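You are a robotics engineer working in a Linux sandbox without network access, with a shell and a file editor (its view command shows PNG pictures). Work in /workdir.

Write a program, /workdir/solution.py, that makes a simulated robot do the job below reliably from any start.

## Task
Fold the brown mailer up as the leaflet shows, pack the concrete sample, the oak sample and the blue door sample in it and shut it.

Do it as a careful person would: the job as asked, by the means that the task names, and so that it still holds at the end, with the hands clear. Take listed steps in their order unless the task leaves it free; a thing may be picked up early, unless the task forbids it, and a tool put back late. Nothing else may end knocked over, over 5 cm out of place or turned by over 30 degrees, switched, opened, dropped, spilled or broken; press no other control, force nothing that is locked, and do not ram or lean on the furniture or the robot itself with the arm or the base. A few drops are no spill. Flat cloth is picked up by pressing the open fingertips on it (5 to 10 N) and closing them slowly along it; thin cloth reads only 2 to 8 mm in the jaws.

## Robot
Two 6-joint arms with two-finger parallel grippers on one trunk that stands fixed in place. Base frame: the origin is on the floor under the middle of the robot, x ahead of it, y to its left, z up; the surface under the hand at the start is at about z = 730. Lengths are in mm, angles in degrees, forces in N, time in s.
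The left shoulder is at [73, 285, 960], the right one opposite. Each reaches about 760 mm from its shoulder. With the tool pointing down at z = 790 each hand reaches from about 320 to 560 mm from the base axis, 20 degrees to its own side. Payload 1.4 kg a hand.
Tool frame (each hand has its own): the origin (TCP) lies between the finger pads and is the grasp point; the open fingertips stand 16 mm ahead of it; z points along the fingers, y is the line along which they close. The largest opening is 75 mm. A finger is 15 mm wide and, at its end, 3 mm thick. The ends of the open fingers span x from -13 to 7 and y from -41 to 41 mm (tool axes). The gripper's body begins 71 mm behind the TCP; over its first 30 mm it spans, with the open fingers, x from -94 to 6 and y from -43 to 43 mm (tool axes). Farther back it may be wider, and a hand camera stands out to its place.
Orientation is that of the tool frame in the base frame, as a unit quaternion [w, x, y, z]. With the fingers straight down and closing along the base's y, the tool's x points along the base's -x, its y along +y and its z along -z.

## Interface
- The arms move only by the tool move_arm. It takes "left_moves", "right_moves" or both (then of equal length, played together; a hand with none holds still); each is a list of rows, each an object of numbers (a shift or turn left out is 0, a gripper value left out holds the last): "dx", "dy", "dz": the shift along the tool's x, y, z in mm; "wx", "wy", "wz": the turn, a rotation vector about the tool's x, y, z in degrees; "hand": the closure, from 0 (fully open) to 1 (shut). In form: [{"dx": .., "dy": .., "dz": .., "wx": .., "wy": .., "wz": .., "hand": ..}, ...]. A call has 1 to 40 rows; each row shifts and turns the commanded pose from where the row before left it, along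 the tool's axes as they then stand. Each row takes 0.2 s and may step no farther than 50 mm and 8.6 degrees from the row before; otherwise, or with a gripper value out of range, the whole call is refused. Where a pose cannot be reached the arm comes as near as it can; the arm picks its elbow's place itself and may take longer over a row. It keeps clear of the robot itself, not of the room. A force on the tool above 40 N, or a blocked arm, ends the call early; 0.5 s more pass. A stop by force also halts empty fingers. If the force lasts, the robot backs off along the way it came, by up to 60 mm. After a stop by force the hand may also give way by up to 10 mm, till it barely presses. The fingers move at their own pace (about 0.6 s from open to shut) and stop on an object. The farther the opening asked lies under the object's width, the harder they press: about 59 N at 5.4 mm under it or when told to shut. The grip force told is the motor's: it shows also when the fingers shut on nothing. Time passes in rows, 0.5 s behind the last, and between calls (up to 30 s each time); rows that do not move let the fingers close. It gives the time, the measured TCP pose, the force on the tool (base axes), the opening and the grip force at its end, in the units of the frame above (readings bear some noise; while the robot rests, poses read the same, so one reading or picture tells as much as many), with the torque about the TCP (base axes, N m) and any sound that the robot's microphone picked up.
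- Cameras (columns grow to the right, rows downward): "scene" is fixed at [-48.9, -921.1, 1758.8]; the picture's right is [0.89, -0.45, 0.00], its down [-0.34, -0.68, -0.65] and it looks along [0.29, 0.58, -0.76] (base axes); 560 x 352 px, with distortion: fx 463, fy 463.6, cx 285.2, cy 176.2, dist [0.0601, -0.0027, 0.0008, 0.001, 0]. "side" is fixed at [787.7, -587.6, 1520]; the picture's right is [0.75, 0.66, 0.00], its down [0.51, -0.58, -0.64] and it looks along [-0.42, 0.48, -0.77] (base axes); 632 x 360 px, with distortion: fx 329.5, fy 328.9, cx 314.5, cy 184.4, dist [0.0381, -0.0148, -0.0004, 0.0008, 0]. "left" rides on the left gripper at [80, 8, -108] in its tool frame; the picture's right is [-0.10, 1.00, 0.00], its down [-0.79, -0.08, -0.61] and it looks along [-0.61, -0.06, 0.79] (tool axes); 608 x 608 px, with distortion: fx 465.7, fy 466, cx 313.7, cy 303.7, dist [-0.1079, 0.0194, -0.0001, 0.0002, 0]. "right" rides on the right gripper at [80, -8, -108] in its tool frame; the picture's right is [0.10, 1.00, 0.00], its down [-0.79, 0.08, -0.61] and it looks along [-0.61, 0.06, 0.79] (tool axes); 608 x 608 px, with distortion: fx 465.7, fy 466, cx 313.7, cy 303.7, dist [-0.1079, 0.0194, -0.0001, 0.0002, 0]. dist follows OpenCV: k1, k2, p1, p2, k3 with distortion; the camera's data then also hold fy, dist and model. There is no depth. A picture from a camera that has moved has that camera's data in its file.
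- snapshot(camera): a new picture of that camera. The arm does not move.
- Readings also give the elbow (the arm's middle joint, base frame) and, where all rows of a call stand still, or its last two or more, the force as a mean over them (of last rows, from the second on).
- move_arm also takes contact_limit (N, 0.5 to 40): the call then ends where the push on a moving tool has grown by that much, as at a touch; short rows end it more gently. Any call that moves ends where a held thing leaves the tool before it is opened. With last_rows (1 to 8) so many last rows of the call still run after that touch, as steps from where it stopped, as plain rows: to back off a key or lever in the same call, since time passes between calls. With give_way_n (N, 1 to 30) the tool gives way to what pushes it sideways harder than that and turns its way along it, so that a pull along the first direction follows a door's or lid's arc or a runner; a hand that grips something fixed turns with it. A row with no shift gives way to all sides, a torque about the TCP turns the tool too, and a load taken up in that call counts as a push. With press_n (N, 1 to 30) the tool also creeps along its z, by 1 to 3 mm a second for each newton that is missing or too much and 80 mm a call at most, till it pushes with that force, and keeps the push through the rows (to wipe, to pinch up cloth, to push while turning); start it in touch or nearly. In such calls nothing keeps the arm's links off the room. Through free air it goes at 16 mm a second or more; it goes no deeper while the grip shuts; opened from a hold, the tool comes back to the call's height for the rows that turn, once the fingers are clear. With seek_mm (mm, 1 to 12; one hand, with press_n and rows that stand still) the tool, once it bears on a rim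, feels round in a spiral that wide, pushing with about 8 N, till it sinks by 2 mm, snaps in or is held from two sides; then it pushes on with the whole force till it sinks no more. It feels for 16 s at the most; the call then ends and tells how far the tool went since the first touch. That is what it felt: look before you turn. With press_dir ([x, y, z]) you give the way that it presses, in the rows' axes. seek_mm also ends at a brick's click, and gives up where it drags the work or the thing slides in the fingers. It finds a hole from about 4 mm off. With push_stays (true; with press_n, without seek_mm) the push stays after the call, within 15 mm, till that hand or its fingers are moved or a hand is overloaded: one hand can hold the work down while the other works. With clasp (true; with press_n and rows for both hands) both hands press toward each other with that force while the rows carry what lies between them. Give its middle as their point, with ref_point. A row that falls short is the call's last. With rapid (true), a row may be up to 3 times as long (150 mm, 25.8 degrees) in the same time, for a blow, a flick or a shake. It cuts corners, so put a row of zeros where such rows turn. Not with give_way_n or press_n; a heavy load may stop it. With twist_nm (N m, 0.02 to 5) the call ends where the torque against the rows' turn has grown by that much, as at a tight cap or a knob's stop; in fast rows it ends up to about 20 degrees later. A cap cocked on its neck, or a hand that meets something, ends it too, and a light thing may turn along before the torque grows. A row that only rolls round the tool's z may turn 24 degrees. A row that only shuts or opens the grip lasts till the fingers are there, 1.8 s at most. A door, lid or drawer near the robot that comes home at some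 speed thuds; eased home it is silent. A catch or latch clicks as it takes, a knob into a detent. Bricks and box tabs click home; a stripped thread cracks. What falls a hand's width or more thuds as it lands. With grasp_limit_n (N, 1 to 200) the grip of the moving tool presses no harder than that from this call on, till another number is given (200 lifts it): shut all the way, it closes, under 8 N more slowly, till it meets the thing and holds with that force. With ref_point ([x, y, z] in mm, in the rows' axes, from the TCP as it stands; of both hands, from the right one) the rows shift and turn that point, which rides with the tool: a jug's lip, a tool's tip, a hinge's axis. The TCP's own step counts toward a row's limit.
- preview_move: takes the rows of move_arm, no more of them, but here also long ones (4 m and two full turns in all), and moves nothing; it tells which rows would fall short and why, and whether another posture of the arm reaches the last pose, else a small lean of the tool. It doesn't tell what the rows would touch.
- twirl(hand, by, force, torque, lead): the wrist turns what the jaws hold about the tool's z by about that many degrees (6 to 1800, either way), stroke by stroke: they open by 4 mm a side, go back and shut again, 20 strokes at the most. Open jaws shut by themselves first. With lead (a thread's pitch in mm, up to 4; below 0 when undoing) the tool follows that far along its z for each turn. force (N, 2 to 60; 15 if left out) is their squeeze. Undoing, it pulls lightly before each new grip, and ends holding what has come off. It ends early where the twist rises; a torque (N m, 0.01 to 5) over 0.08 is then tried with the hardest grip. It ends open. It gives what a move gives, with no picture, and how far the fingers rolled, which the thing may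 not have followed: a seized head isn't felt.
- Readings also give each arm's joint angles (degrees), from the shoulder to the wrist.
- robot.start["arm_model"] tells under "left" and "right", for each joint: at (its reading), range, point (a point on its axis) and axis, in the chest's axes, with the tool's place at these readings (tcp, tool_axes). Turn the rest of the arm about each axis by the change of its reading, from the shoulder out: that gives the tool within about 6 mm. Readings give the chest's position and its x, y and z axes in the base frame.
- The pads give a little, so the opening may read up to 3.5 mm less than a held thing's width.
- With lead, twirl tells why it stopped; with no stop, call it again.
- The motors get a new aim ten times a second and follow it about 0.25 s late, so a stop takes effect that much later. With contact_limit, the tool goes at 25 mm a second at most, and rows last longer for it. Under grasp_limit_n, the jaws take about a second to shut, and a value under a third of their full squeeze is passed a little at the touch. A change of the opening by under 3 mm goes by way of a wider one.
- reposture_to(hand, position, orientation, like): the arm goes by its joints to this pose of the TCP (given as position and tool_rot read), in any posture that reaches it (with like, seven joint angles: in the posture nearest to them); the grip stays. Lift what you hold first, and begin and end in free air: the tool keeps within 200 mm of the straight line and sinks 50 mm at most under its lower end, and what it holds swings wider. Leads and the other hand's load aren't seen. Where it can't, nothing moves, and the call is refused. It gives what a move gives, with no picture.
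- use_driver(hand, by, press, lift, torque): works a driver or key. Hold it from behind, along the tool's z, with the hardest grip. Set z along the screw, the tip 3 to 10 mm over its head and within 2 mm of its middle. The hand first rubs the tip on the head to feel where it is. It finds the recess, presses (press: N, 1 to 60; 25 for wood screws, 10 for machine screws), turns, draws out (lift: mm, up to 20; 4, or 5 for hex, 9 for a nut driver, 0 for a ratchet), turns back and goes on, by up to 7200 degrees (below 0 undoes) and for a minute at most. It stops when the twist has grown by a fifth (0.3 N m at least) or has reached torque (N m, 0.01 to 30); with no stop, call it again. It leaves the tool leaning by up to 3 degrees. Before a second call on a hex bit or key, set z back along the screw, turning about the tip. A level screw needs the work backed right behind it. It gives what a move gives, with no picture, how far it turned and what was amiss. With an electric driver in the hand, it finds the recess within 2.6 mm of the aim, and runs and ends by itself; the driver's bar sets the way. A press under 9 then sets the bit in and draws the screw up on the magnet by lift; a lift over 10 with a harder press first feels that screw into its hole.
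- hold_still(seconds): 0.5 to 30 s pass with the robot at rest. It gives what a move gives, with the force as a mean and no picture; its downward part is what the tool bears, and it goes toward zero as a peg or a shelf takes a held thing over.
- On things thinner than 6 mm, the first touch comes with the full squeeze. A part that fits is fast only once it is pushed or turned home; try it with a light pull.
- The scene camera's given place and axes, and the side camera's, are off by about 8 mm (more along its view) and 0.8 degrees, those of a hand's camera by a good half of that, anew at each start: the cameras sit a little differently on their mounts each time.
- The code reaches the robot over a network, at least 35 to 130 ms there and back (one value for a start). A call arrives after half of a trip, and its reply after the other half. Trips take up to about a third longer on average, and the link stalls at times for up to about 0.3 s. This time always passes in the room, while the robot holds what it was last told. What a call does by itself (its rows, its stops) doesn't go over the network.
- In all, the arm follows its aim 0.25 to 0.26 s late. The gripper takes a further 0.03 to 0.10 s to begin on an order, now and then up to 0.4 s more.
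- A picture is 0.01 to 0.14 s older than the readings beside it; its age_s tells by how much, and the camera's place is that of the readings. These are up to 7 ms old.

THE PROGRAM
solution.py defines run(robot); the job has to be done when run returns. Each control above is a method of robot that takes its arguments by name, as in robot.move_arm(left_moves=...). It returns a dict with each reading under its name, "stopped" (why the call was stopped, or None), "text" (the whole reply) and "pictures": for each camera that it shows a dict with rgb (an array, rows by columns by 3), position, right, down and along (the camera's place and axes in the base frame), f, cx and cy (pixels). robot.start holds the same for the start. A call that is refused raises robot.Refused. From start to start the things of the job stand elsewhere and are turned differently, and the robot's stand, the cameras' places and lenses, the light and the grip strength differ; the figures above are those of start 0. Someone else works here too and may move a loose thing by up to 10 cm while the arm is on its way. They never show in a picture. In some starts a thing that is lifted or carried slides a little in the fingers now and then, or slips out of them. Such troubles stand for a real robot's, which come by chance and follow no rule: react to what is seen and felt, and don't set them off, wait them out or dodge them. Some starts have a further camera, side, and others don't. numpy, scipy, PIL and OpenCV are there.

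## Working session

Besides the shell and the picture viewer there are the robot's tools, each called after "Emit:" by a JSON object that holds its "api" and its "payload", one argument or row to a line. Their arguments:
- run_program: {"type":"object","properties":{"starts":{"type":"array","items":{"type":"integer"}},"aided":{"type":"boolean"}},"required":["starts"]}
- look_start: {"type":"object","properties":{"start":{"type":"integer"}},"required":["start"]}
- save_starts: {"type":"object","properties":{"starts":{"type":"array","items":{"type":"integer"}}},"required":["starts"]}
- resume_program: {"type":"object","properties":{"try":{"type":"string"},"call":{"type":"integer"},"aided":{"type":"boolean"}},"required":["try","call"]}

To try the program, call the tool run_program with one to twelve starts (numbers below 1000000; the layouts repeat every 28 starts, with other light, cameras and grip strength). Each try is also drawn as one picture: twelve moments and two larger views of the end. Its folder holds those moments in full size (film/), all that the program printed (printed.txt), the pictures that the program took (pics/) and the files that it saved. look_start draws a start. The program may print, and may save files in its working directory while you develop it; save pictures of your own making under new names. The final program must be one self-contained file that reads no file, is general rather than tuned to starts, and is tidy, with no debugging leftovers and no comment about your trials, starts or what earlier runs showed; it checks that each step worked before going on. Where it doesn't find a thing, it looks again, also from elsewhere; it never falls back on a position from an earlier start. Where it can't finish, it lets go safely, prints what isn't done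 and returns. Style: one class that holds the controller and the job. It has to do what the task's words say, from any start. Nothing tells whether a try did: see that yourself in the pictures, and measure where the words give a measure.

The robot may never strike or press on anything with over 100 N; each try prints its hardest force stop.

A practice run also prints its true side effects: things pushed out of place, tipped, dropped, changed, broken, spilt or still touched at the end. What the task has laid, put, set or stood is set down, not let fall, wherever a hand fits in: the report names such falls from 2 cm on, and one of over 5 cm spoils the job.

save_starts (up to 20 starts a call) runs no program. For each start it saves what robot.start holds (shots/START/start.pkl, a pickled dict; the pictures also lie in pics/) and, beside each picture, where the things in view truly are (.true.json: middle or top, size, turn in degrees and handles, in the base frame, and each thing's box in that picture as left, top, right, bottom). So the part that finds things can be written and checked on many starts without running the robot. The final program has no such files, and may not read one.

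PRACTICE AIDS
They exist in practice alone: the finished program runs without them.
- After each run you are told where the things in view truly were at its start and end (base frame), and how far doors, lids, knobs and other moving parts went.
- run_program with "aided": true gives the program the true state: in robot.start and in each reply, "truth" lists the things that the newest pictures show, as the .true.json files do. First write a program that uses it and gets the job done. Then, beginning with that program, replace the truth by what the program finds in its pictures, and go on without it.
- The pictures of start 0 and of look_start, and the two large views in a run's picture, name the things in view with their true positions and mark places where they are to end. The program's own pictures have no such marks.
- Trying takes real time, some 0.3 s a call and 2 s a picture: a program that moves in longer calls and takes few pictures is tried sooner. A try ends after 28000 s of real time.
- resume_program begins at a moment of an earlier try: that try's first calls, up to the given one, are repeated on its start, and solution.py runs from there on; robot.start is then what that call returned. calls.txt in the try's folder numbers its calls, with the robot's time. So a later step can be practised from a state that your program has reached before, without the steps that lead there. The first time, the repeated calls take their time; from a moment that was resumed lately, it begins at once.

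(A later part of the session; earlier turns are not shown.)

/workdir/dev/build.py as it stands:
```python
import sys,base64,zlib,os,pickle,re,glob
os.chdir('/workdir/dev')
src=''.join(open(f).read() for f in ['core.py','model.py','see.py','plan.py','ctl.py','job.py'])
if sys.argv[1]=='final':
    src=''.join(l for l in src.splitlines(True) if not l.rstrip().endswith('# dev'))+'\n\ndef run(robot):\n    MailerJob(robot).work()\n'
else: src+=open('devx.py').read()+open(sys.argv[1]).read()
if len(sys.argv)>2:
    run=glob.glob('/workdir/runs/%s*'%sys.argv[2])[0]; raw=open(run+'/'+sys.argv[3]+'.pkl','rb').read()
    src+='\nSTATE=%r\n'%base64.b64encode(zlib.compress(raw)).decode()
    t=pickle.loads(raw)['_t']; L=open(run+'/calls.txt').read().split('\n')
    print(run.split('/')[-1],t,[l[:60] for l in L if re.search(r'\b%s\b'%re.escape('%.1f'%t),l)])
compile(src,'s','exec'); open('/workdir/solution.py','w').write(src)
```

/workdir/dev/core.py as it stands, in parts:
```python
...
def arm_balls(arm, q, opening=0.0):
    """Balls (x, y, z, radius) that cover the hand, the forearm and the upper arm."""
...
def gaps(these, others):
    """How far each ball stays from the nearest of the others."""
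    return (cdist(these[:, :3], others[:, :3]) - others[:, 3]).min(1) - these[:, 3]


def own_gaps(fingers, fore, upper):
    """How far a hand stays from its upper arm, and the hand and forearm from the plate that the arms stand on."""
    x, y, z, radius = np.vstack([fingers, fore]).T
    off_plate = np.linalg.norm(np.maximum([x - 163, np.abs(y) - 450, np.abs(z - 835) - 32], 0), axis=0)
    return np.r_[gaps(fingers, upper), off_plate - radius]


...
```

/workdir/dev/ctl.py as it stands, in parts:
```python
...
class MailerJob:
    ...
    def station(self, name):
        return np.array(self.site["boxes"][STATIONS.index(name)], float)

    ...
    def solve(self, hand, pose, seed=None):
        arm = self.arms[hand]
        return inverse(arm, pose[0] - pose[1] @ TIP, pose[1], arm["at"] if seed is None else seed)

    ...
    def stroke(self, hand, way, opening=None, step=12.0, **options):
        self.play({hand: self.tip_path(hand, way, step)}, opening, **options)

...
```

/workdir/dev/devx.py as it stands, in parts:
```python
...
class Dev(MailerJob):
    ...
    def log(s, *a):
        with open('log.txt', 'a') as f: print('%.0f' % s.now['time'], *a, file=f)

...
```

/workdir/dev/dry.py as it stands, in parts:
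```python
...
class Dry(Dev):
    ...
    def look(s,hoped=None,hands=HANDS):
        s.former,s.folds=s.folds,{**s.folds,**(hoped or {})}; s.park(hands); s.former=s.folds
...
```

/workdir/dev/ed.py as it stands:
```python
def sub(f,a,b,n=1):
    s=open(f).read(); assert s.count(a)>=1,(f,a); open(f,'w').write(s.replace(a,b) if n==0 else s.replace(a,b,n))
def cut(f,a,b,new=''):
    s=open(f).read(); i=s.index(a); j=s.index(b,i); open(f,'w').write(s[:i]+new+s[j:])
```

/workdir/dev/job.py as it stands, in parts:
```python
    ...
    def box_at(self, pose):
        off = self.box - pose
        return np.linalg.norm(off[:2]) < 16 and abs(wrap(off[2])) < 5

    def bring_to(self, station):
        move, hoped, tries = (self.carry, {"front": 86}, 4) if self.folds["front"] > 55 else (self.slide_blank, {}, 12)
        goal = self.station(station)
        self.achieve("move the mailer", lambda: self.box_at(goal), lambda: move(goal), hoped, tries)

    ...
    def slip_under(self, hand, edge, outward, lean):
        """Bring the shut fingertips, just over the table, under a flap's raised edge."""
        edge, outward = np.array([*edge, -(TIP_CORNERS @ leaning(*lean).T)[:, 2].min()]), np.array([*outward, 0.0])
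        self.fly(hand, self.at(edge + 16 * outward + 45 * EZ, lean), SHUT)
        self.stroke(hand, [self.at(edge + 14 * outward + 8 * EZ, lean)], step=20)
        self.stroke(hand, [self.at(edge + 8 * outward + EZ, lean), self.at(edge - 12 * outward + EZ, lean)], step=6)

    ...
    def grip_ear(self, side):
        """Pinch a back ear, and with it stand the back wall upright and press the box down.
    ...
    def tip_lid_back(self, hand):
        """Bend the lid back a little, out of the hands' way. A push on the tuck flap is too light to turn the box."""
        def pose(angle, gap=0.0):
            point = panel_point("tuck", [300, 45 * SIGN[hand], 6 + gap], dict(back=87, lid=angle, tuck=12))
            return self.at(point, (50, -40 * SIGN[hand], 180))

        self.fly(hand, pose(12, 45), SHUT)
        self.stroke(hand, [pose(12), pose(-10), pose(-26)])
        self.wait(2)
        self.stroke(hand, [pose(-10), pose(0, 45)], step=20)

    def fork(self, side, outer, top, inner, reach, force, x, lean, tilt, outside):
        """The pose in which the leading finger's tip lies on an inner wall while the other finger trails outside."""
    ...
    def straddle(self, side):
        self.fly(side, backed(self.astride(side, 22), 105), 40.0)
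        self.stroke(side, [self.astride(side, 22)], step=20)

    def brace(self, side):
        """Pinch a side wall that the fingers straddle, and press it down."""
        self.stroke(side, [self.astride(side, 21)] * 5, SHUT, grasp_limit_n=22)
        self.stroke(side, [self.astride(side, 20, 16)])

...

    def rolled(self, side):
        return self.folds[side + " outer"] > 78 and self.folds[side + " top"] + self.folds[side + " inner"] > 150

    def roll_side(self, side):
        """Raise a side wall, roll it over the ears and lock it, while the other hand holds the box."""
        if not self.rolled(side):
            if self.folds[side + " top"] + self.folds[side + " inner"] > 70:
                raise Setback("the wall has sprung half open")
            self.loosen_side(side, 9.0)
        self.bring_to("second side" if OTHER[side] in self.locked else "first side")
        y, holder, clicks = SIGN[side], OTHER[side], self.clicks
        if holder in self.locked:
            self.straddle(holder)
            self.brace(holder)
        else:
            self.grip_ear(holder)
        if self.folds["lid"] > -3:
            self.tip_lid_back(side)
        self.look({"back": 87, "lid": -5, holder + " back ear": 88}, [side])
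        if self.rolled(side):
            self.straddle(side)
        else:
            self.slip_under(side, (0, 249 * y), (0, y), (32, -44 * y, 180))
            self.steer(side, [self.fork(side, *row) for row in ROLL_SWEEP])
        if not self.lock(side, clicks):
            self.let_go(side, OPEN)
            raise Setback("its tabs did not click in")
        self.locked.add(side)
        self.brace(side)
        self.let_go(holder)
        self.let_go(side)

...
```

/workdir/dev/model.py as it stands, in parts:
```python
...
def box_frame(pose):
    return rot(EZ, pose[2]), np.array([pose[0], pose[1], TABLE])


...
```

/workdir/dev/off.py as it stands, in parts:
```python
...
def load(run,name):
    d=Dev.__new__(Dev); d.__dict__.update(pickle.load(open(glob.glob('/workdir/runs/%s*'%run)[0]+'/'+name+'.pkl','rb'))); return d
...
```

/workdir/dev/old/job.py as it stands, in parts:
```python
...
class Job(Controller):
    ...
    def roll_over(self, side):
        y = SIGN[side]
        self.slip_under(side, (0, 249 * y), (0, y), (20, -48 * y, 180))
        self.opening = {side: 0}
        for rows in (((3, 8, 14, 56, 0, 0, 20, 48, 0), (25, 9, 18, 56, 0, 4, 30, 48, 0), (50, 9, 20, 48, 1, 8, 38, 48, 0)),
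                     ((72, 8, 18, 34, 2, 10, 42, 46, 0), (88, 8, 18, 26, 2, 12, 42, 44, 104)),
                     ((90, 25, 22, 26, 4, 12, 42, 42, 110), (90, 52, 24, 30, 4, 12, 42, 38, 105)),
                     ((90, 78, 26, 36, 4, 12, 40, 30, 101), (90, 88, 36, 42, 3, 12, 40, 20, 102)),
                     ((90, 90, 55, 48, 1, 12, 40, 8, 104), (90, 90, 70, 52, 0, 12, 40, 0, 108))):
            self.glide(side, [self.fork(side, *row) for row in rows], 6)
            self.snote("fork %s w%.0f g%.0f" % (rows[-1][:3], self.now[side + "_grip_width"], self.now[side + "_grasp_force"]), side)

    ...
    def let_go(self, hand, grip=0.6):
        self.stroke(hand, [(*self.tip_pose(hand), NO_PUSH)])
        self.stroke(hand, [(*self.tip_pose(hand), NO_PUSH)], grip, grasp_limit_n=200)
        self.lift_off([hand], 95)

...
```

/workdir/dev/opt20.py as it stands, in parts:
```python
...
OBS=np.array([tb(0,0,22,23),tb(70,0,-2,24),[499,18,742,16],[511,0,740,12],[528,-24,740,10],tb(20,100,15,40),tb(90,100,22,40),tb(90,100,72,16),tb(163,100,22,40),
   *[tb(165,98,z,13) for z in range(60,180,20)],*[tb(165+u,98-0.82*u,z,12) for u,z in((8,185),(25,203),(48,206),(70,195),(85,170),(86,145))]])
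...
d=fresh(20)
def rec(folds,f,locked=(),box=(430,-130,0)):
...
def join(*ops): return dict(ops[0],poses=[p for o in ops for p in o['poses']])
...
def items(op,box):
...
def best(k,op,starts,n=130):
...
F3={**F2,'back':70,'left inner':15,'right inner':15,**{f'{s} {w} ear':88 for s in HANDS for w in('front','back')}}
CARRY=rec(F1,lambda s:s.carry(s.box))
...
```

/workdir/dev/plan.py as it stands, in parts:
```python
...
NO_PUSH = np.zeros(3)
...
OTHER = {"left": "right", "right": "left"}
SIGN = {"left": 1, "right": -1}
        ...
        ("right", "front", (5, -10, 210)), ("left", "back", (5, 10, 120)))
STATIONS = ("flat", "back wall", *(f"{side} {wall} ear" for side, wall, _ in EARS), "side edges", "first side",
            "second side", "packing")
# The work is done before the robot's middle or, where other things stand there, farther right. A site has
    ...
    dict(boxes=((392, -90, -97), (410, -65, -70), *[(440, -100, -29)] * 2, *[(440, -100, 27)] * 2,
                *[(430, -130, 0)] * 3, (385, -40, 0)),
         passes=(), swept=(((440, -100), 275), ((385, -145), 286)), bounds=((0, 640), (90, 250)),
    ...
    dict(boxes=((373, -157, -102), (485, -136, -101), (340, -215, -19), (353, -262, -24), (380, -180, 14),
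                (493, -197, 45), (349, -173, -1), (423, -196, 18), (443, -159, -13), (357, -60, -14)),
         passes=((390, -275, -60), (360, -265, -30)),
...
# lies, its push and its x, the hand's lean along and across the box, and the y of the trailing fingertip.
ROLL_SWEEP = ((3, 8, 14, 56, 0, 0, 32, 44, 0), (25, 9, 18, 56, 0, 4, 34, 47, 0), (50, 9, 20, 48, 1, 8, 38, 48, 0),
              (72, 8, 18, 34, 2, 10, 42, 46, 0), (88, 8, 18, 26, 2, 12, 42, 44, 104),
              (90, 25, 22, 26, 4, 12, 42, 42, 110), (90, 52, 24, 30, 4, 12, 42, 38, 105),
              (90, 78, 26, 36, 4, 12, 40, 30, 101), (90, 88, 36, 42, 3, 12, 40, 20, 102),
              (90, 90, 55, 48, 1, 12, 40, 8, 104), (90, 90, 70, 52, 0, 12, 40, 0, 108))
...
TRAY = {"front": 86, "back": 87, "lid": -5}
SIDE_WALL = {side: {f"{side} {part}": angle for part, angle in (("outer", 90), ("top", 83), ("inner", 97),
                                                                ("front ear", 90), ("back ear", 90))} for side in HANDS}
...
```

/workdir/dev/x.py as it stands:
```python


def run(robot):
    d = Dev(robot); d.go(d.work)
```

```bash
cd /workdir/dev; cat off.py | head -40; cat > c.py <<'EOF'
import pickle,glob,numpy as np
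exec(open('off.py').read())
for run in ('087_start188','087_start132','087_start104','087_start20','086_start188'):
    print(run)
    for m in 'sighted cleared flat front walls ears peeled left right packed bent'.split():
        try: t=load(run,m).things
        except Exception as e: continue
        print('  ',m,*[(k.split()[-1],np.round(v['centre']).astype(int).tolist()) for k,v in t.items() if any(x in k for x in('bush','ring','nozzle'))])
EOF
python c.py
```

```text
import pickle,glob
exec(''.join(open('/workdir/dev/'+f).read() for f in ['core.py','model.py','see.py','plan.py','ctl.py','job.py','devx.py']))
Dev.log=lambda s,*a:print(*a)
def load(run,name):
    d=Dev.__new__(Dev); d.__dict__.update(pickle.load(open(glob.glob('/workdir/runs/%s*'%run)[0]+'/'+name+'.pkl','rb'))); return d
def fresh(s):
    class R: start=pickle.load(open(f'/workdir/shots/{s}/start.pkl','rb'))
    return Dev(R)
087_start188
   sighted ('bush', [407, 124, 747]) ('ring', [456, 74, 736]) ('nozzle', [511, 0, 742])
   cleared ('bush', [407, 124, 747]) ('ring', [456, 74, 736]) ('nozzle', [511, 0, 742])
   flat ('bush', [407, 124, 747]) ('ring', [456, 74, 736]) ('nozzle', [511, 0, 742])
   front ('bush', [407, 124, 747]) ('ring', [456, 74, 736]) ('nozzle', [511, 0, 742])
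   walls ('bush', [407, 124, 747]) ('ring', [456, 74, 736]) ('nozzle', [511, 0, 742])
   ears ('bush', [407, 124, 747]) ('ring', [456, 74, 736]) ('nozzle', [511, 0, 742])
   peeled ('bush', [407, 124, 747]) ('ring', [456, 74, 736]) ('nozzle', [511, 0, 742])
   left ('bush', [410, 109, 745]) ('ring', [456, 74, 736]) ('nozzle', [511, 0, 742])
   right ('bush', [410, 109, 745]) ('ring', [456, 74, 736]) ('nozzle', [511, 0, 742])
   packed ('bush', [410, 109, 745]) ('ring', [456, 74, 736]) ('nozzle', [511, 0, 742])
   bent ('bush', [410, 109, 745]) ('ring', [456, 74, 736]) ('nozzle', [511, 0, 742])
087_start132
   sighted ('bush', [407, 124, 747]) ('ring', [456, 74, 736]) ('nozzle', [511, 0, 742])
   cleared ('bush', [407, 124, 747]) ('ring', [456, 74, 736]) ('nozzle', [511, 0, 742])
   flat ('bush', [407, 124, 747]) ('ring', [456, 74, 736]) ('nozzle', [511, 0, 742])
   front ('bush', [407, 124, 747]) ('ring', [456, 74, 736]) ('nozzle', [511, 0, 742])
   walls ('bush', [407, 124, 747]) ('ring', [456, 74, 736]) ('nozzle', [511, 0, 742])
   ears ('bush', [407, 124, 747]) ('ring', [456, 74, 736]) ('nozzle', [511, 0, 742])
   peeled ('bush', [407, 124, 747]) ('ring', [456, 74, 736]) ('nozzle', [511, 0, 742])
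   left ('bush', [407, 124, 747]) ('ring', [456, 74, 736]) ('nozzle', [511, 0, 742])
   right ('bush', [407, 124, 747]) ('ring', [456, 74, 736]) ('nozzle', [511, 0, 742])
   packed ('bush', [407, 124, 747]) ('ring', [456, 74, 736]) ('nozzle', [511, 0, 742])
   bent ('bush', [407, 124, 747]) ('ring', [456, 74, 736]) ('nozzle', [511, 0, 742])
087_start104
   sighted ('bush', [407, 124, 747]) ('ring', [456, 74, 736]) ('nozzle', [511, 0, 742])
   cleared ('bush', [407, 124, 747]) ('ring', [456, 74, 736]) ('nozzle', [511, 0, 742])
   flat ('bush', [407, 124, 747]) ('ring', [456, 74, 736]) ('nozzle', [511, 0, 742])
   front ('bush', [407, 124, 747]) ('ring', [456, 74, 736]) ('nozzle', [511, 0, 742])
   walls ('bush', [407, 124, 747]) ('ring', [456, 74, 736]) ('nozzle', [511, 0, 742])
   ears ('bush', [407, 124, 747]) ('ring', [456, 74, 736]) ('nozzle', [511, 0, 742])
   peeled ('bush', [407, 124, 747]) ('ring', [456, 74, 736]) ('nozzle', [511, 0, 742])
087_start20
   sighted ('bush', [407, 124, 747]) ('ring', [456, 74, 736]) ('nozzle', [511, 0, 742])
   cleared ('bush', [407, 124, 747]) ('ring', [456, 74, 736]) ('nozzle', [511, 0, 742])
   flat ('bush', [407, 124, 747]) ('ring', [456, 74, 736]) ('nozzle', [511, 0, 742])
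   front ('bush', [407, 124, 747]) ('ring', [456, 74, 736]) ('nozzle', [511, 0, 742])
   walls ('bush', [407, 124, 747]) ('ring', [456, 74, 736]) ('nozzle', [511, 0, 742])
   ears ('bush', [407, 124, 747]) ('ring', [456, 74, 736]) ('nozzle', [511, 0, 742])
   peeled ('bush', [407, 124, 747]) ('ring', [456, 74, 736]) ('nozzle', [511, 0, 742])
   left ('bush', [407, 124, 747]) ('ring', [456, 74, 736]) ('nozzle', [511, 0, 742])
   right ('bush', [407, 124, 747]) ('ring', [456, 74, 736]) ('nozzle', [511, 0, 742])
   packed ('bush', [407, 124, 747]) ('ring', [456, 74, 736]) ('nozzle', [511, 0, 742])
   bent ('bush', [407, 124, 747]) ('ring', [456, 74, 736]) ('nozzle', [511, 0, 742])
086_start188
   sighted ('bush', [407, 124, 747]) ('ring', [456, 74, 736]) ('nozzle', [511, 0, 742])
   cleared ('bush', [407, 124, 747]) ('ring', [456, 74, 736]) ('nozzle', [511, 0, 742])
   flat ('bush', [407, 124, 747]) ('ring', [456, 74, 736]) ('nozzle', [511, 0, 742])
   front ('bush', [407, 124, 747]) ('ring', [456, 74, 736]) ('nozzle', [511, 0, 742])
   walls ('bush', [407, 124, 747]) ('ring', [456, 74, 736]) ('nozzle', [511, 0, 742])
   ears ('bush', [407, 124, 747]) ('ring', [456, 74, 736]) ('nozzle', [511, 0, 742])
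   peeled ('bush', [407, 124, 747]) ('ring', [456, 74, 736]) ('nozzle', [511, 0, 742])
   left ('bush', [411, 104, 745]) ('ring', [456, 74, 736]) ('nozzle', [511, 0, 742])
   right ('bush', [411, 104, 745]) ('ring', [456, 74, 736]) ('nozzle', [511, 0, 742])
   packed ('bush', [411, 104, 745]) ('ring', [456, 74, 736]) ('nozzle', [511, 0, 742])
   bent ('bush', [411, 104, 745]) ('ring', [456, 74, 736]) ('nozzle', [511, 0, 742])
```

```bash
cd /workdir/runs; awk '/STEP roll the left/{p=1} /STEP roll the right/{p=0} p' 087_start188/log.txt | cut -c1-170 | head -50; grep -n "def arm_balls" -A28 ../dev/core.py; grep -n "GRIP\|BODY\|RAIL" ../dev/core.py | head
```

```text
821 STEP roll the left side wall
821 STEP move the mailer
823    carry>fly r(-66 -55 115) e(1 1 1) F(1 -1 1) w49  
824    carry r(-64 -28 45) e(-1 0 1) F(-1 -0 1) w49  
826    carry r(-65 -29 44) e(-1 -1 0) F(-0 0 -1) w2 box(0 -2 -0) front=87 
829    carry r(19 -72 44) e(0 1 0) F(-2 1 0) w2 box(70 -25 19)  
830    carry r(-64 -28 44) e(-0 0 0) F(-0 -0 -0) w49 box(-1 1 0) front=86 
832    carry>lift_off r(-70 -53 108) e(-3 1 -1) F(-0 0 0) w49  
834    look>park>watch_from r(-165 -57 332) e(-0 -1 -1) F(-0 1 -1) w75  
835 LOOK 28 [ 424.3 -193.3   18.1] off [-2.7 -0.9 -0.1] n [0.4] front=86+0 Lfe=85-13 back=68+0 Ri=12-4 Rw=-9+9
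838    roll_side>grip_ear>fly r(16 -97 119) e(-1 3 1) F(0 -1 1) w52 box(-3 -1 -0)  
839    roll_side>grip_ear r(55 -99 49) e(-2 1 1) F(-3 0 0) w52  
840    roll_side>grip_ear r(55 -99 48) e(-1 1 -0) F(-1 0 2) w2 Rbe=90 
843    roll_side>grip_ear r(38 -98 38) e(-5 2 -7) F(-8 1 24) w2 box(0 -1 -0) Ro=1 back=86 Rbe=89 
846    roll_side>tip_lid_back>fly l(-15 48 217) e(1 3 -1) F(0 3 0) w0 box(2 -0 -1)  
850    roll_side>tip_lid_back l(127 42 226) e(-5 -3 2) F(-2 3 -1) w0 box(17 7 -9) Rbe=81 lid=-14 tuck=9 
853      
855    roll_side>tip_lid_back l(17 44 230) e(1 -1 -2) F(1 -3 1) w0 box(18 7 -9) lid=-2 tuck=11 
858    look>park>watch_from l(-43 359 329) e(1 0 1) F(-0 -1 0) w75  
859 LOOK 29 [ 441.2 -182.3    9.2] off [-1.9  1.6 -0.2] n [1.1] front=86-0 Lfe=85-13 back=86+1 Ri=12-4 Rbe=81+8 Rw=-9+9 lid=-2-1 tuck=11+4
862    roll_side>slip_under>fly l(1 264 51) e(1 -1 1) F(-0 -0 2) w0 box(-2 2 -0) back=87 
864    roll_side>slip_under l(-1 264 12) e(-1 1 0) F(0 1 2) w0  
865    roll_side>slip_under l(1 239 6) e(1 2 1) F(-3 8 7) w0 box(-1 -0 -0) Ro=0 Lt=2 Li=18 Rbe=82 
866    roll_side>steer>glide l(-1 239 22) e(-1 2 -1) F(2 -1 -2) w0 Lo=4 Lt=3 
869    roll_side>steer>glide l(2 216 74) e(-2 2 -3) F(1 0 -3) w0 Lo=18 Lt=9 Li=28 
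872    roll_side>steer>glide l(8 164 109) e(-0 -2 -1) F(0 2 -1) w0 Lo=48 Li=27 
874    roll_side>steer>glide l(11 123 119) e(1 -4 7) F(-2 2 1) w0 Lfe=87 Lo=70 Lt=8 Li=25 
876    roll_side>steer>glide l(13 99 107) e(0 -2 2) F(-1 2 2) w6 Lfe=89 Lo=88 Lt=6 Li=22 
877    roll_side>steer>glide l(12 95 94) e(-3 -2 1) F(-2 3 3) w32 box(-4 -2 2) Lfe=90 Lo=90 Lt=14 Li=34 Rbe=83 
878    roll_side>steer>glide l(14 89 76) e(-2 2 -5) F(-0 1 4) w42 Lfe=91 Lt=47 Li=37 
880    roll_side>steer>glide l(17 87 59) e(2 6 -4) F(-1 1 3) w45 Lfe=90 Lt=80 Li=35 
881    roll_side>steer>glide l(16 83 48) e(2 2 -1) F(-1 2 3) w45 Lt=95 Li=32 
883    roll_side>steer>glide l(16 83 38) e(3 -2 3) F(0 3 2) w40 Lt=99 Li=43 
884    roll_side>steer>glide l(15 85 31) e(3 -7 4) F(-0 4 2) w33 Li=55 Rbe=84 
885    roll_side>lock l(15 91 28) e(5 -8 2) F(-1 0 0) w33 Li=60 Lbe=90 
886    roll_side>lock l(14 96 30) e(4 -3 4) F(-0 -1 3) w8 box(-3 -4 2) Lt=70 Li=110 
887    roll_side>lock l(15 97 25) e(5 -2 5) F(-1 -0 8) w9 Lt=81 Li=100  heard: click, click
889    roll_side>lock l(11 96 23) e(1 -3 3) F(-0 1 0) w11 Lt=84 Li=96 
890    roll_side>brace l(12 97 22) e(2 -3 1) F(2 -3 -0) w9 Li=97 
892    roll_side>brace l(8 98 17) e(-2 -1 -3) F(-0 -1 19) w9  
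894    roll_side>let_go r(41 -101 46) e(2 -1 2) F(2 -0 0) w2 back=86 Rbe=83 
895    roll_side>let_go r(41 -100 46) e(2 -0 2) F(0 -0 -0) w30  
896    roll_side>let_go>lift_off r(-30 -112 110) e(-0 -1 1) F(2 -0 -1) w30  
898    roll_side>let_go l(11 97 22) e(1 -2 2) F(-1 2 0) w9 box(-5 -3 1)  
899    roll_side>let_go l(10 96 22) e(0 -3 2) F(-1 1 0) w30 box(-6 -1 1) Li=96 
900    roll_side>let_go>lift_off l(-51 99 91) e(1 -0 -2) F(1 -4 -1) w30  
903    look>park>watch_from r(-173 -92 330) e(2 -0 -2) F(-0 1 -0) w74 lid=-1 
907    look>park>watch_from l(-117 339 330) e(1 -1 1) F(0 1 -0) w74  
908 LOOK 30 [ 437.1 -183.7    9.7] off [-2.2  0.   0.3] n [0.1] front=86-0 Lfe=90+0 back=86+1 Lo=90+1 Lt=84-1 Li=96+1 Ri=12-4 Rbe=83+6 Lbe=90+0 Rw=-9+9 lid=-1-2 tuck=11+4
910     box(-2 0 0)  
154:def arm_balls(arm, q, opening=0.0):
155-    """Balls (x, y, z, radius) that cover the hand, the forearm and the upper arm."""
156-    tcp, tool, points, _ = true_forward(arm, q)
157-    steps = np.linspace(0, 1, 5)[:, None]
158-    fore = np.vstack([points[2] + (points[3] - points[2]) * steps, points[4]])
159-    upper = np.vstack([points[0], points[1] + (points[2] - points[1]) * steps[:4]])
160-    return hand_balls(tcp + tool @ TIP, tool, opening), balls(fore, 42), balls(upper, 42)
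161-
162-
163-def gaps(these, others):
164-    """How far each ball stays from the nearest of the others."""
165-    return (cdist(these[:, :3], others[:, :3]) - others[:, 3]).min(1) - these[:, 3]
166-
167-
168-def own_gaps(fingers, fore, upper):
169-    """How far a hand stays from its upper arm, and the hand and forearm from the plate that the arms stand on."""
170-    x, y, z, radius = np.vstack([fingers, fore]).T
171-    off_plate = np.linalg.norm(np.maximum([x - 163, np.abs(y) - 450, np.abs(z - 835) - 32], 0), axis=0)
172-    return np.r_[gaps(fingers, upper), off_plate - radius]
173-
174-
175-def inverse(arm, tcp, tool, seed, model=true_forward, steps=40):
176-    """Joint readings that bring the tool to a pose, and what is left over in mm."""
177-    q = np.array(seed, float)
178-    low, high = arm["range"][:, 0] + 1.5, arm["range"][:, 1] - 1.5
179-    for _ in range(steps):
180-        at, axes_now, points, axes = model(arm, q)
181-        miss = np.r_[tcp - at, 120 * np.radians(to_rotvec(tool @ axes_now.T))]
182-        if np.linalg.norm(miss) < 0.05:
```

```bash
cd /workdir/dev; grep -n "def hand_balls" -B6 -A10 core.py; grep -n "^TIP\|^CAMERA" core.py; cd ../runs; python - <<'EOF'
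import glob,re
for f in sorted(glob.glob('08[2567]_*/log.txt')):
    L=open(f).read().split('\n'); out=[]; st={}
    for i,l in enumerate(L):
        if 'roll_side>slip_under ' in l and 'slip_under ' in L[i-1]+L[i-2] and 'fly' not in L[i-1]:
            s='L' if ' l(' in l else 'R'
            out.append('%s a%d %s%s'%(s,sum(st.get(s+k,0) for k in 'oti'),re.search(r'F\(.*?\)',l).group(0),' STOP' if 'stopped' in l else ''))
        if 'LOOK' not in l:
            for k,v in re.findall(r'(\w+)=(-?\d+)',l): st[k]=int(v)
    sh=[re.search(r'box\(.*?\)',l).group(0) for l in L if 'tip_lid_back ' in l and 'box(' in l][:1]
    print(f[:12],*out,*sh,sep=' | ')
EOF
```

```text
143-
144-
145-def balls(points, radius):
146-    return np.c_[points, np.broadcast_to(radius, len(points))]
147-
148-
149:def hand_balls(tip, tool, opening=0.0):
150-    cover = np.vstack([HAND_BALLS, *(HAND_BALLS[:2] + [0, y, 0, 0] for y in (opening / 2, -opening / 2))])
151-    return balls(cover[:, :3] @ tool.T + tip, cover[:, 3])
152-
153-
154-def arm_balls(arm, q, opening=0.0):
155-    """Balls (x, y, z, radius) that cover the hand, the forearm and the upper arm."""
156-    tcp, tool, points, _ = true_forward(arm, q)
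157-    steps = np.linspace(0, 1, 5)[:, None]
158-    fore = np.vstack([points[2] + (points[3] - points[2]) * steps, points[4]])
159-    upper = np.vstack([points[0], points[1] + (points[2] - points[1]) * steps[:4]])
20:TIP = np.array([0.0, 0.0, 16.0])
21:CAMERA = np.array([80.0, 0.0, -108.0])
082_start137 | R a16 F(1 -3 0) | L a16 F(-2 2 3) | box(6 3 1)
082_start148 | R a16 F(2 -4 0) | L a16 F(-1 2 0)
082_start149 | R a15 F(-1 -8 6) | L a15 F(-2 6 4) | box(0 -0 0)
082_start150 | R a17 F(2 -4 -1) | L a14 F(-0 1 0) | box(1 2 1)
082_start151 | R a17 F(1 -5 2) | L a14 F(-0 5 4)
082_start152 | R a16 F(1 -4 0) | L a15 F(-1 4 3) | box(1 2 0)
082_start153 | R a15 F(-1 -2 0) | L a14 F(1 1 -2)
082_start154 | R a17 F(1 -6 4) | L a16 F(-0 3 1)
082_start155 | R a16 F(2 -7 4) | L a20 F(-4 1 3)
082_start156 | R a16 F(0 -5 3) | L a15 F(-2 3 0) | box(2 -2 2)
082_start157 | R a15 F(0 -6 2) | L a16 F(1 2 -0) | box(0 -2 -0)
082_start158 | R a16 F(-0 -6 3) | L a17 F(-2 1 1) | box(3 -4 2)
085_start20/ | L a16 F(-0 8 7) | R a17 F(-2 -2 -0) | box(8 2 -3)
085_start48/ | L a15 F(-0 1 -0) | L a15 F(-1 9 8) | R a15 F(0 -6 2) | box(7 2 -2)
085_start76/ | L a15 F(-1 10 8) | R a15 F(1 -3 -2) | box(7 5 -3)
086_start104 | L a16 F(-0 0 1) | L a16 F(-1 9 7) | R a12 F(0 -6 1) | box(7 4 -4)
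086_start132
086_start159 | R a17 F(1 -9 5) | L a14 F(-3 8 7) | box(-5 -1 0)
086_start160 | L a15 F(-1 5 2) | R a17 F(1 -3 -1) | box(5 3 -3)
086_start161 | R a16 F(2 -5 0) | L a15 F(-2 4 3)
086_start162 | R a16 F(2 -6 4) | L a16 F(-2 2 1)
086_start163 | R a16 F(1 -5 1) | L a16 F(-2 1 3) | box(2 -3 1)
086_start188 | L a15 F(-2 7 11) | R a14 F(2 -5 1) | box(11 4 -7)
087_start104 | L a14 F(-1 3 4) | L a14 F(0 2 0) | L a14 F(0 1 0) | box(6 2 -3)
087_start132 | L a15 F(-6 22 19) | R a13 F(-5 -12 8) | box(3 1 -1)
087_start149 | R a17 F(1 -2 -0) | L a14 F(-4 11 9) | box(4 -3 1)
087_start150 | R a15 F(-1 -7 4) | L a15 F(-3 6 5) | box(3 1 0)
087_start151 | R a17 F(-1 -6 2) | L a13 F(-1 0 -1) | L a15 F(-5 16 14) | box(5 -6 1)
087_start152 | R a16 F(-0 -5 2) | L a16 F(-4 8 7) | box(3 1 1)
087_start188 | L a16 F(-3 8 7) | R a13 F(-2 -10 7) | box(17 7 -9)
087_start20/ | L a16 F(0 0 0) | L a16 F(-8 28 26) | R a13 F(-5 -14 10) | box(7 3 -4)
```

```bash
cd /workdir/dev && sed -n 1,45p model.py; grep -n "HAND_BALLS =" -A5 core.py; cat > c.py <<'EOF'
exec(open('opt20.py').read())
def mk(side,lean,x0,tilt,cam=180):
    y=SIGN[side]
    def f(s):
        s.slip_under(side,(x0,253*y),(0,y),(lean,-tilt*y,cam))
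        rows=[(3,8,14,56,0,x0,lean,tilt,0),(25,9,18,56,0,x0/2,(lean+38)/2,48,0),*ROLL_SWEEP[2:4]]
        for row in rows: s.stroke(side,[s.fork(side,*row)[0]])
    return rec(F3,f)
def ev(op,box):
    R,t=box_frame(box); own=obs=jm=99
    for h,a,b in op['poses']:
        q,miss=d.solve(h,(R@a+t,R@b)); A=arm_balls(d.arms[h],q,0); g=gaps(OBS,np.vstack(A[:2]))
        own=min(own,own_gaps(*A).min()); obs=min(obs,g.min()); jm=min(jm,np.abs(d.arms[h]['range']-q[:,None]).min()-miss,q[2]-18)
    return round(own),round(obs),round(jm)
for lean,x0,tilt in ((20,0,48),(10,-26,48),(5,-26,46),(0,-40,45),(5,-45,46),(-5,-45,44)):
    op=mk('left',lean,x0,tilt); opr=mk('right',lean,x0,tilt)
    print((lean,x0,tilt),'A',ev(op,np.array([430,-130,0.]))[::2],ev(opr,np.array([430,-130,0.]))[::2],'B2',ev(opr,np.array([443,-159,-13.])))
    for box in ((421,-192,19),(414,-196,21),(410,-192,17),(425,-205,23)):
        print('  ',box,*[ev(op,np.array(box,float)+k*np.array([9,6,-4.5])) for k in (0,1,2)])
EOF
python c.py
```

```text
# The blank, in its own frame: x from the floor's middle toward the lid, y to the left, z up from the table.
# Each panel: parent, a point on its crease, the crease's axis, and its outline while flat.
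HINGE_Z = CARD / 2


def blank_panels():
    def both(half):
        return half + [(x, -y) for x, y in reversed(half)]

    panels = {
        "floor": (None, (0, 0), None, both([(-61.5, 103.4), (61.5, 103.4)])),
        "front": ("floor", (-61.5, 0), EY, both([(-123.3, 1), (-126.5, 7.8), (-134.2, 11), (-134.2, 100),
                                                 (-61.5, 100)])),
        "back": ("floor", (61.5, 0), -EY, both([(61.5, 100), (134.3, 100)])),
        "lid": ("back", (134.3, 0), -EY, both([(134.3, 92.5), (254, 92.5)])),
        "tuck": ("lid", (254, 0), -EY, both([(254, 87.2), (296, 87.2), (308, 84), (316.5, 75.5), (319.7, 64)])),
    }
    ear = [(64.5, 100), (64.5, 152.4), (68.2, 156.4), (116.8, 156.4), (129.8, 131.9), (131.8, 100)]
    for side, s in (("left", 1), ("right", -1)):
        for name, parent, y, outline in (
                ("front ear", "front", 100, [(-x, y) for x, y in reversed(ear)]),
                ("back ear", "back", 100, ear),
                ("outer", "floor", 103.4, [(-62.6, 103.4), (-62.6, 176.2), (62.6, 176.2), (62.6, 103.4)]),
                ("top", side + " outer", 176.3, [(-58.6, 176.3), (-58.4, 183.3), (58.4, 183.3), (58.6, 176.3)]),
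                ("inner", side + " top", 183.3, [(-58.4, 183.3), (-55.7, 252.9), (55.7, 252.9), (58.4, 183.3)]),
                ("wing", "lid", 92.5, [(136.5, 92.5), (137, 100.4), (148.8, 122.9), (165, 139.9), (186.5, 155.4),
                                       (224.3, 155.4), (246, 92.5)])):
            panels[side + " " + name] = (parent, (0, s * y), s * EX, [(x, s * y) for x, y in outline][::s])
    return {name: dict(parent=parent, point=np.array([*point, HINGE_Z]), axis=axis, outline=np.array(outline, float))
            for name, (parent, point, axis, outline) in panels.items()}


PANELS = blank_panels()


def panel_frames(angles):
    """Turn and shift of each panel, in the blank's frame, for these crease angles."""
    frames = {}
    for name, panel in PANELS.items():
        if panel["parent"] is None:
            frames[name] = np.eye(3), np.zeros(3)
        else:
            turn, shift = frames[panel["parent"]]
139:HAND_BALLS = np.array([[1, 0, -6, 6], [-7, 0, -22, 14], [-17, 0, -45, 23], [-55, 0, -70, 25],
140-                       [-18, 22, -93, 28], [-18, -22, -93, 28], [-70, 22, -93, 28], [-70, -22, -93, 28],
141-                       [-44, 0, -135, 33], [-44, 0, -182, 38], [15, 0, -132, 14], [45, 0, -132, 14],
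142-                       [86, 0, -131, 26], *([x, y, -90, 12] for x in (-86, -2) for y in (-42, 42))], float)
143-
144-
(20, 0, 48) A (99, 43) (99, 26) B2 (66, 99, 36)
   (421, -192, 19) (9, 15, 22) (42, -2, 30) (76, -18, 40)
   (414, -196, 21) (-9, 29, 18) (24, 5, 26) (58, -6, 35)
   (410, -192, 17) (8, 15, 22) (42, -2, 31) (74, -18, 41)
   (425, -205, 23) (-8, 29, 20) (24, 4, 26) (57, -5, 34)
(10, -26, 48) A (99, 41) (99, 17) B2 (56, 99, 31)
   (421, -192, 19) (-5, 20, 22) (28, -4, 31) (63, -12, 41)
   (414, -196, 21) (-23, 36, 18) (10, 7, 26) (44, -9, 35)
   (410, -192, 17) (-6, 20, 23) (28, -4, 31) (63, -12, 41)
   (425, -205, 23) (-22, 36, 20) (10, 6, 26) (44, -13, 35)
(5, -26, 46) A (99, 42) (99, 14) B2 (61, 99, 29)
   (421, -192, 19) (1, 14, 26) (35, -9, 35) (69, -13, 42)
   (414, -196, 21) (-16, 30, 22) (17, 2, 30) (51, -12, 39)
   (410, -192, 17) (1, 14, 26) (35, -8, 35) (70, -13, 43)
   (425, -205, 23) (-15, 30, 23) (17, 1, 30) (50, -16, 39)
(0, -40, 45) A (99, 43) (99, 12) B2 (56, 99, 26)
   (421, -192, 19) (-5, 19, 27) (29, -8, 35) (63, -14, 42)
   (414, -196, 21) (-22, 36, 23) (11, 5, 31) (45, -15, 39)
   (410, -192, 17) (-5, 19, 27) (29, -7, 35) (64, -14, 43)
   (425, -205, 23) (-21, 37, 24) (11, 4, 31) (44, -17, 40)
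(5, -45, 46) A (99, 42) (99, 16) B2 (44, 99, 30)
   (421, -192, 19) (-17, 30, 22) (16, 2, 31) (51, -11, 40)
   (414, -196, 21) (-26, 47, 19) (-2, 16, 26) (32, -7, 35)
   (410, -192, 17) (-17, 30, 23) (16, 2, 31) (51, -11, 41)
   (425, -205, 23) (-26, 47, 20) (-1, 15, 26) (32, -9, 35)
(-5, -45, 44) A (99, 44) (99, 9) B2 (58, 99, 23)
   (421, -192, 19) (-1, 17, 29) (32, -11, 36) (67, -18, 44)
   (414, -196, 21) (-18, 34, 25) (14, 3, 33) (48, -19, 39)
   (410, -192, 17) (-1, 17, 30) (32, -11, 36) (67, -18, 44)
   (425, -205, 23) (-17, 36, 26) (15, 2, 34) (48, -20, 40)
```

```bash
cd /workdir/dev && cat > c.py <<'EOF'
from ed import *
sub('job.py','(0, 249 * y), (0, y), (32, -44 * y, 180))','(0, 252 * y), (0, y), (20, -48 * y, 180))')
sub('plan.py','((3, 8, 14, 56, 0, 0, 32, 44, 0), (25, 9, 18, 56, 0, 4, 34, 47, 0),','((3, 8, 14, 56, 0, 0, 20, 48, 0), (25, 9, 18, 56, 0, 4, 30, 48, 0),')
EOF
python c.py; cat > c2.py <<'EOF'
exec(open('opt20.py').read())
def roll(side,lid,locked=()):
    def f(s):
        s.lock=lambda *a:True; s.wait=lambda *a:None; s.lacking=lambda *a:NO_PUSH; s.loosen_side=lambda *a:None
        s.roll_side(side)
    F={**F3,'lid':lid}
    for o in locked: F={**F,**TRAY,**SIDE_WALL[o]}
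    return join(rec(F,f,locked),CARRY)
if ARGS[0]=='a':
    best('L1 notip',roll('left',-5),[(421,-192,19),(430,-300,10),(400,-290,-10),(460,-280,30),(380,-250,-25)],110)
    best('L2',roll('left',-5,['right']),[(421,-192,19),(430,-300,10),(400,-290,-10)],110)
else:
    best('R1 tip',roll('right',11),[(430,-160,-10),(400,-200,0),(400,-250,-25)],110)
    best('L1 tip',roll('left',11),[(421,-192,19),(430,-300,10),(400,-290,-10),(460,-280,30),(380,-250,-25)],110)
EOF
(timeout 560 python c2.py a > /tmp/a.txt 2>&1 & timeout 560 python c2.py b > /tmp/b.txt 2>&1; wait); cat /tmp/a.txt /tmp/b.txt
```

```text
L1 notip [ 427. -173.   19.] 7 | l[  0 268  48]own=7 l[-51 100  93]own=8 l[  0 266  11]own=8 l[  0 240   4]bush=8
L1 notip [ 413. -265.    5.] 7 | l[-51 100  93]own=7 l[  0 266  11]bush=8 l[12 91 27]stretch=9 r[-67 -56 113]j5=11
L1 notip [ 400. -281.   -6.] 10 | r[ -27 -100  109]own=10 l[-51 100  93]own=11 l[  0 266  11]ring=11 l[12 91 27]stretch=13
L1 notip [ 440. -180.   22.] 6 | l[  0 268  48]own=6 l[  0 266  11]own=7 r[-67 -56 113]j5=7 l[  0 240   4]bush=11
L1 notip [ 400. -277.   -6.] 10 | l[  0 266  11]bush=10 r[ -27 -100  109]own=10 l[-51 100  93]own=11 l[  0 240   4]ring=12
L2 [ 427. -173.   19.] 7 | l[  0 268  48]own=7 l[-51 100  93]own=8 l[  0 266  11]own=8 l[  0 240   4]bush=8
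L2 [ 413. -265.    5.] 7 | l[-51 100  93]own=7 l[  0 266  11]bush=8 l[12 91 27]stretch=9 r[-67 -56 113]j5=11
L2 [ 412. -274.    1.] 7 | l[12 91 27]stretch=7 l[  0 266  11]bush=8 r[ -57 -100  102]own=9 l[-51 100  93]own=10
R1 tip [ 388. -162.    3.] 2 | r[ -51 -100   93]own=2 card ring=3 l[-27 100 109]own=6 r[   0 -266   11]board=9
R1 tip [ 403. -203.   -3.] 3 | r[   0 -266   11]board=3 r[ -51 -100   93]own=4 card noz0=6 r[   0 -240    4]board=11
R1 tip [ 402. -207.   -5.] 2 | r[ -51 -100   93]own=2 card noz0=2 r[   0 -266   11]board=8 r[   0 -240    4]board=14
L1 tip [ 427. -173.   19.] 7 | l[  0 268  48]own=7 l[-51 100  93]own=8 l[  0 266  11]own=8 l[  0 240   4]bush=8
L1 tip [ 418. -258.    7.] 5 | l[  0 266  11]bush=5 l[132  45 224]stretch=7 l[-51 100  93]own=9 r[-67 -56 113]j5=10
L1 tip [ 410. -261.    6.] 5 | l[-51 100  93]own=5 l[  0 266  11]bush=6 l[132  45 224]stretch=8 r[-67 -56 113]j5=10
L1 tip [ 440. -180.   22.] 6 | l[  0 268  48]own=6 l[  0 266  11]own=7 r[-67 -56 113]j5=7 l[  0 240   4]bush=11
L1 tip [ 389. -263.   -1.] 0 | l[-51 100  93]own=0 l[  0 266  11]bush=3 l[132  45 224]stretch=7 r[ -27 -100  109]own=8
```

```bash
cd /workdir/dev && cat > c.py <<'EOF'
from ed import *
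sub('job.py','''        self.bring_to("second side" if OTHER[side] in self.locked else "first side")
        y, holder, clicks = SIGN[side], OTHER[side], self.clicks
        if holder in self.locked:
            self.straddle(holder)
            self.brace(holder)
        else:
            self.grip_ear(holder)
        if self.folds["lid"] > -3:
            self.tip_lid_back(side)
        self.look({"back": 87, "lid": -5, holder + " back ear": 88}, [side])
''','''        y, holder, clicks = SIGN[side], OTHER[side], self.clicks
        self.steady_for(side)
''')
sub('job.py','''    def rolled(self, side):
''','''    def hold_box(self, hand, station):
        self.bring_to(station)
        if hand in self.locked:
            self.straddle(hand)
            self.brace(hand)
        else:
            self.grip_ear(hand)

    def steady_for(self, side):
        """Hold the box by its other side, with the lid bent back, where there is room to roll this side."""
        holder = OTHER[side]
        upright = {"back": 87, "lid": -5, holder + " back ear": 88}
        self.hold_box(holder, "second side" if holder in self.locked else "lid")
        if self.folds["lid"] > -3:
            self.tip_lid_back(side)
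        self.look(upright, [side])
        if holder not in self.locked and not self.box_at(self.station("first side")):
            self.let_go(holder)
            self.look({"back": 78})
            self.hold_box(holder, "first side")
            self.look(upright, [side])

    def rolled(self, side):
''')
sub('job.py','"""Bend the lid back a little, out of the hands\' way. A push on the tuck flap is too light to turn the box."""','"""Bend the lid back a little, out of the hands\' way, by a light push high on the tuck flap."""')
sub('plan.py','''"side edges", "first side",
            "second side", "packing")''','''"side edges", "lid",
            "first side", "second side", "packing")''')
sub('plan.py','*[(430, -130, 0)] * 3','*[(430, -130, 0)] * 4')
sub('plan.py','(423, -196, 18), (443','(423, -185, 18), (400, -279, -6), (443')
EOF
python c.py && python build.py x.py && (timeout 280 python dry20.py > /tmp/d20.txt 2>&1 & timeout 280 python dry.py 25 > /tmp/d25.txt 2>&1; wait); tail -40 /tmp/d20.txt; echo; tail -15 /tmp/d25.txt
```

```text
start 20
aside blue [ 409. -147.  151.] 56 (180, 28, 0) [ 168. -680. -254.] aside concrete [272.   1. -26.] 15 (180, 14, 0) [  60. -700. -270.] aside oak [385. -35. -54.] 11 (0, 28, 0) [ -48. -650. -107.] s26/26* s15/15 The mailer is folded, packed and shut.
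1109 s sim 13 s cpu
 set_aside>close_look>fly own=13r
move the mailer fold_tray>ts>watch_from own=8r
lift the front wall's edge peel_front>peel>braced arms=17
lift the front wall's edge raise_front>slip_under obs=4lring
sweep to [ 340. -215.  -19.] obs=12noz0
move the mailer fold_ear obs=9lring
move the mailer fold_ear>follow obs=10lring
sweep to [ 353. -262.  -24.] obs=13noz0
lift the right side's edge peel_side>peel>braced own=13r
move the mailer roll_side>slip_under obs=9lring
move the mailer grasp>close_look>fly own=13r
move the mailer put_in>transfer own=8r
fold the left wing in fold_wing obs=19lstem
fold the left wing in fold_wing>follow arms=21
fold the right wing in fold_wing>follow arms=20

start 25
aside blue [454.  40.  11.] 56 (0, 28, 0) [456. 210. -13.] aside oak [318.  38. -32.] 30 (0, 14, 0) [552. 190. -13.] s3/21 s19/19 s17/17 The mailer is folded, packed and shut.
778 s sim 9 s cpu
```

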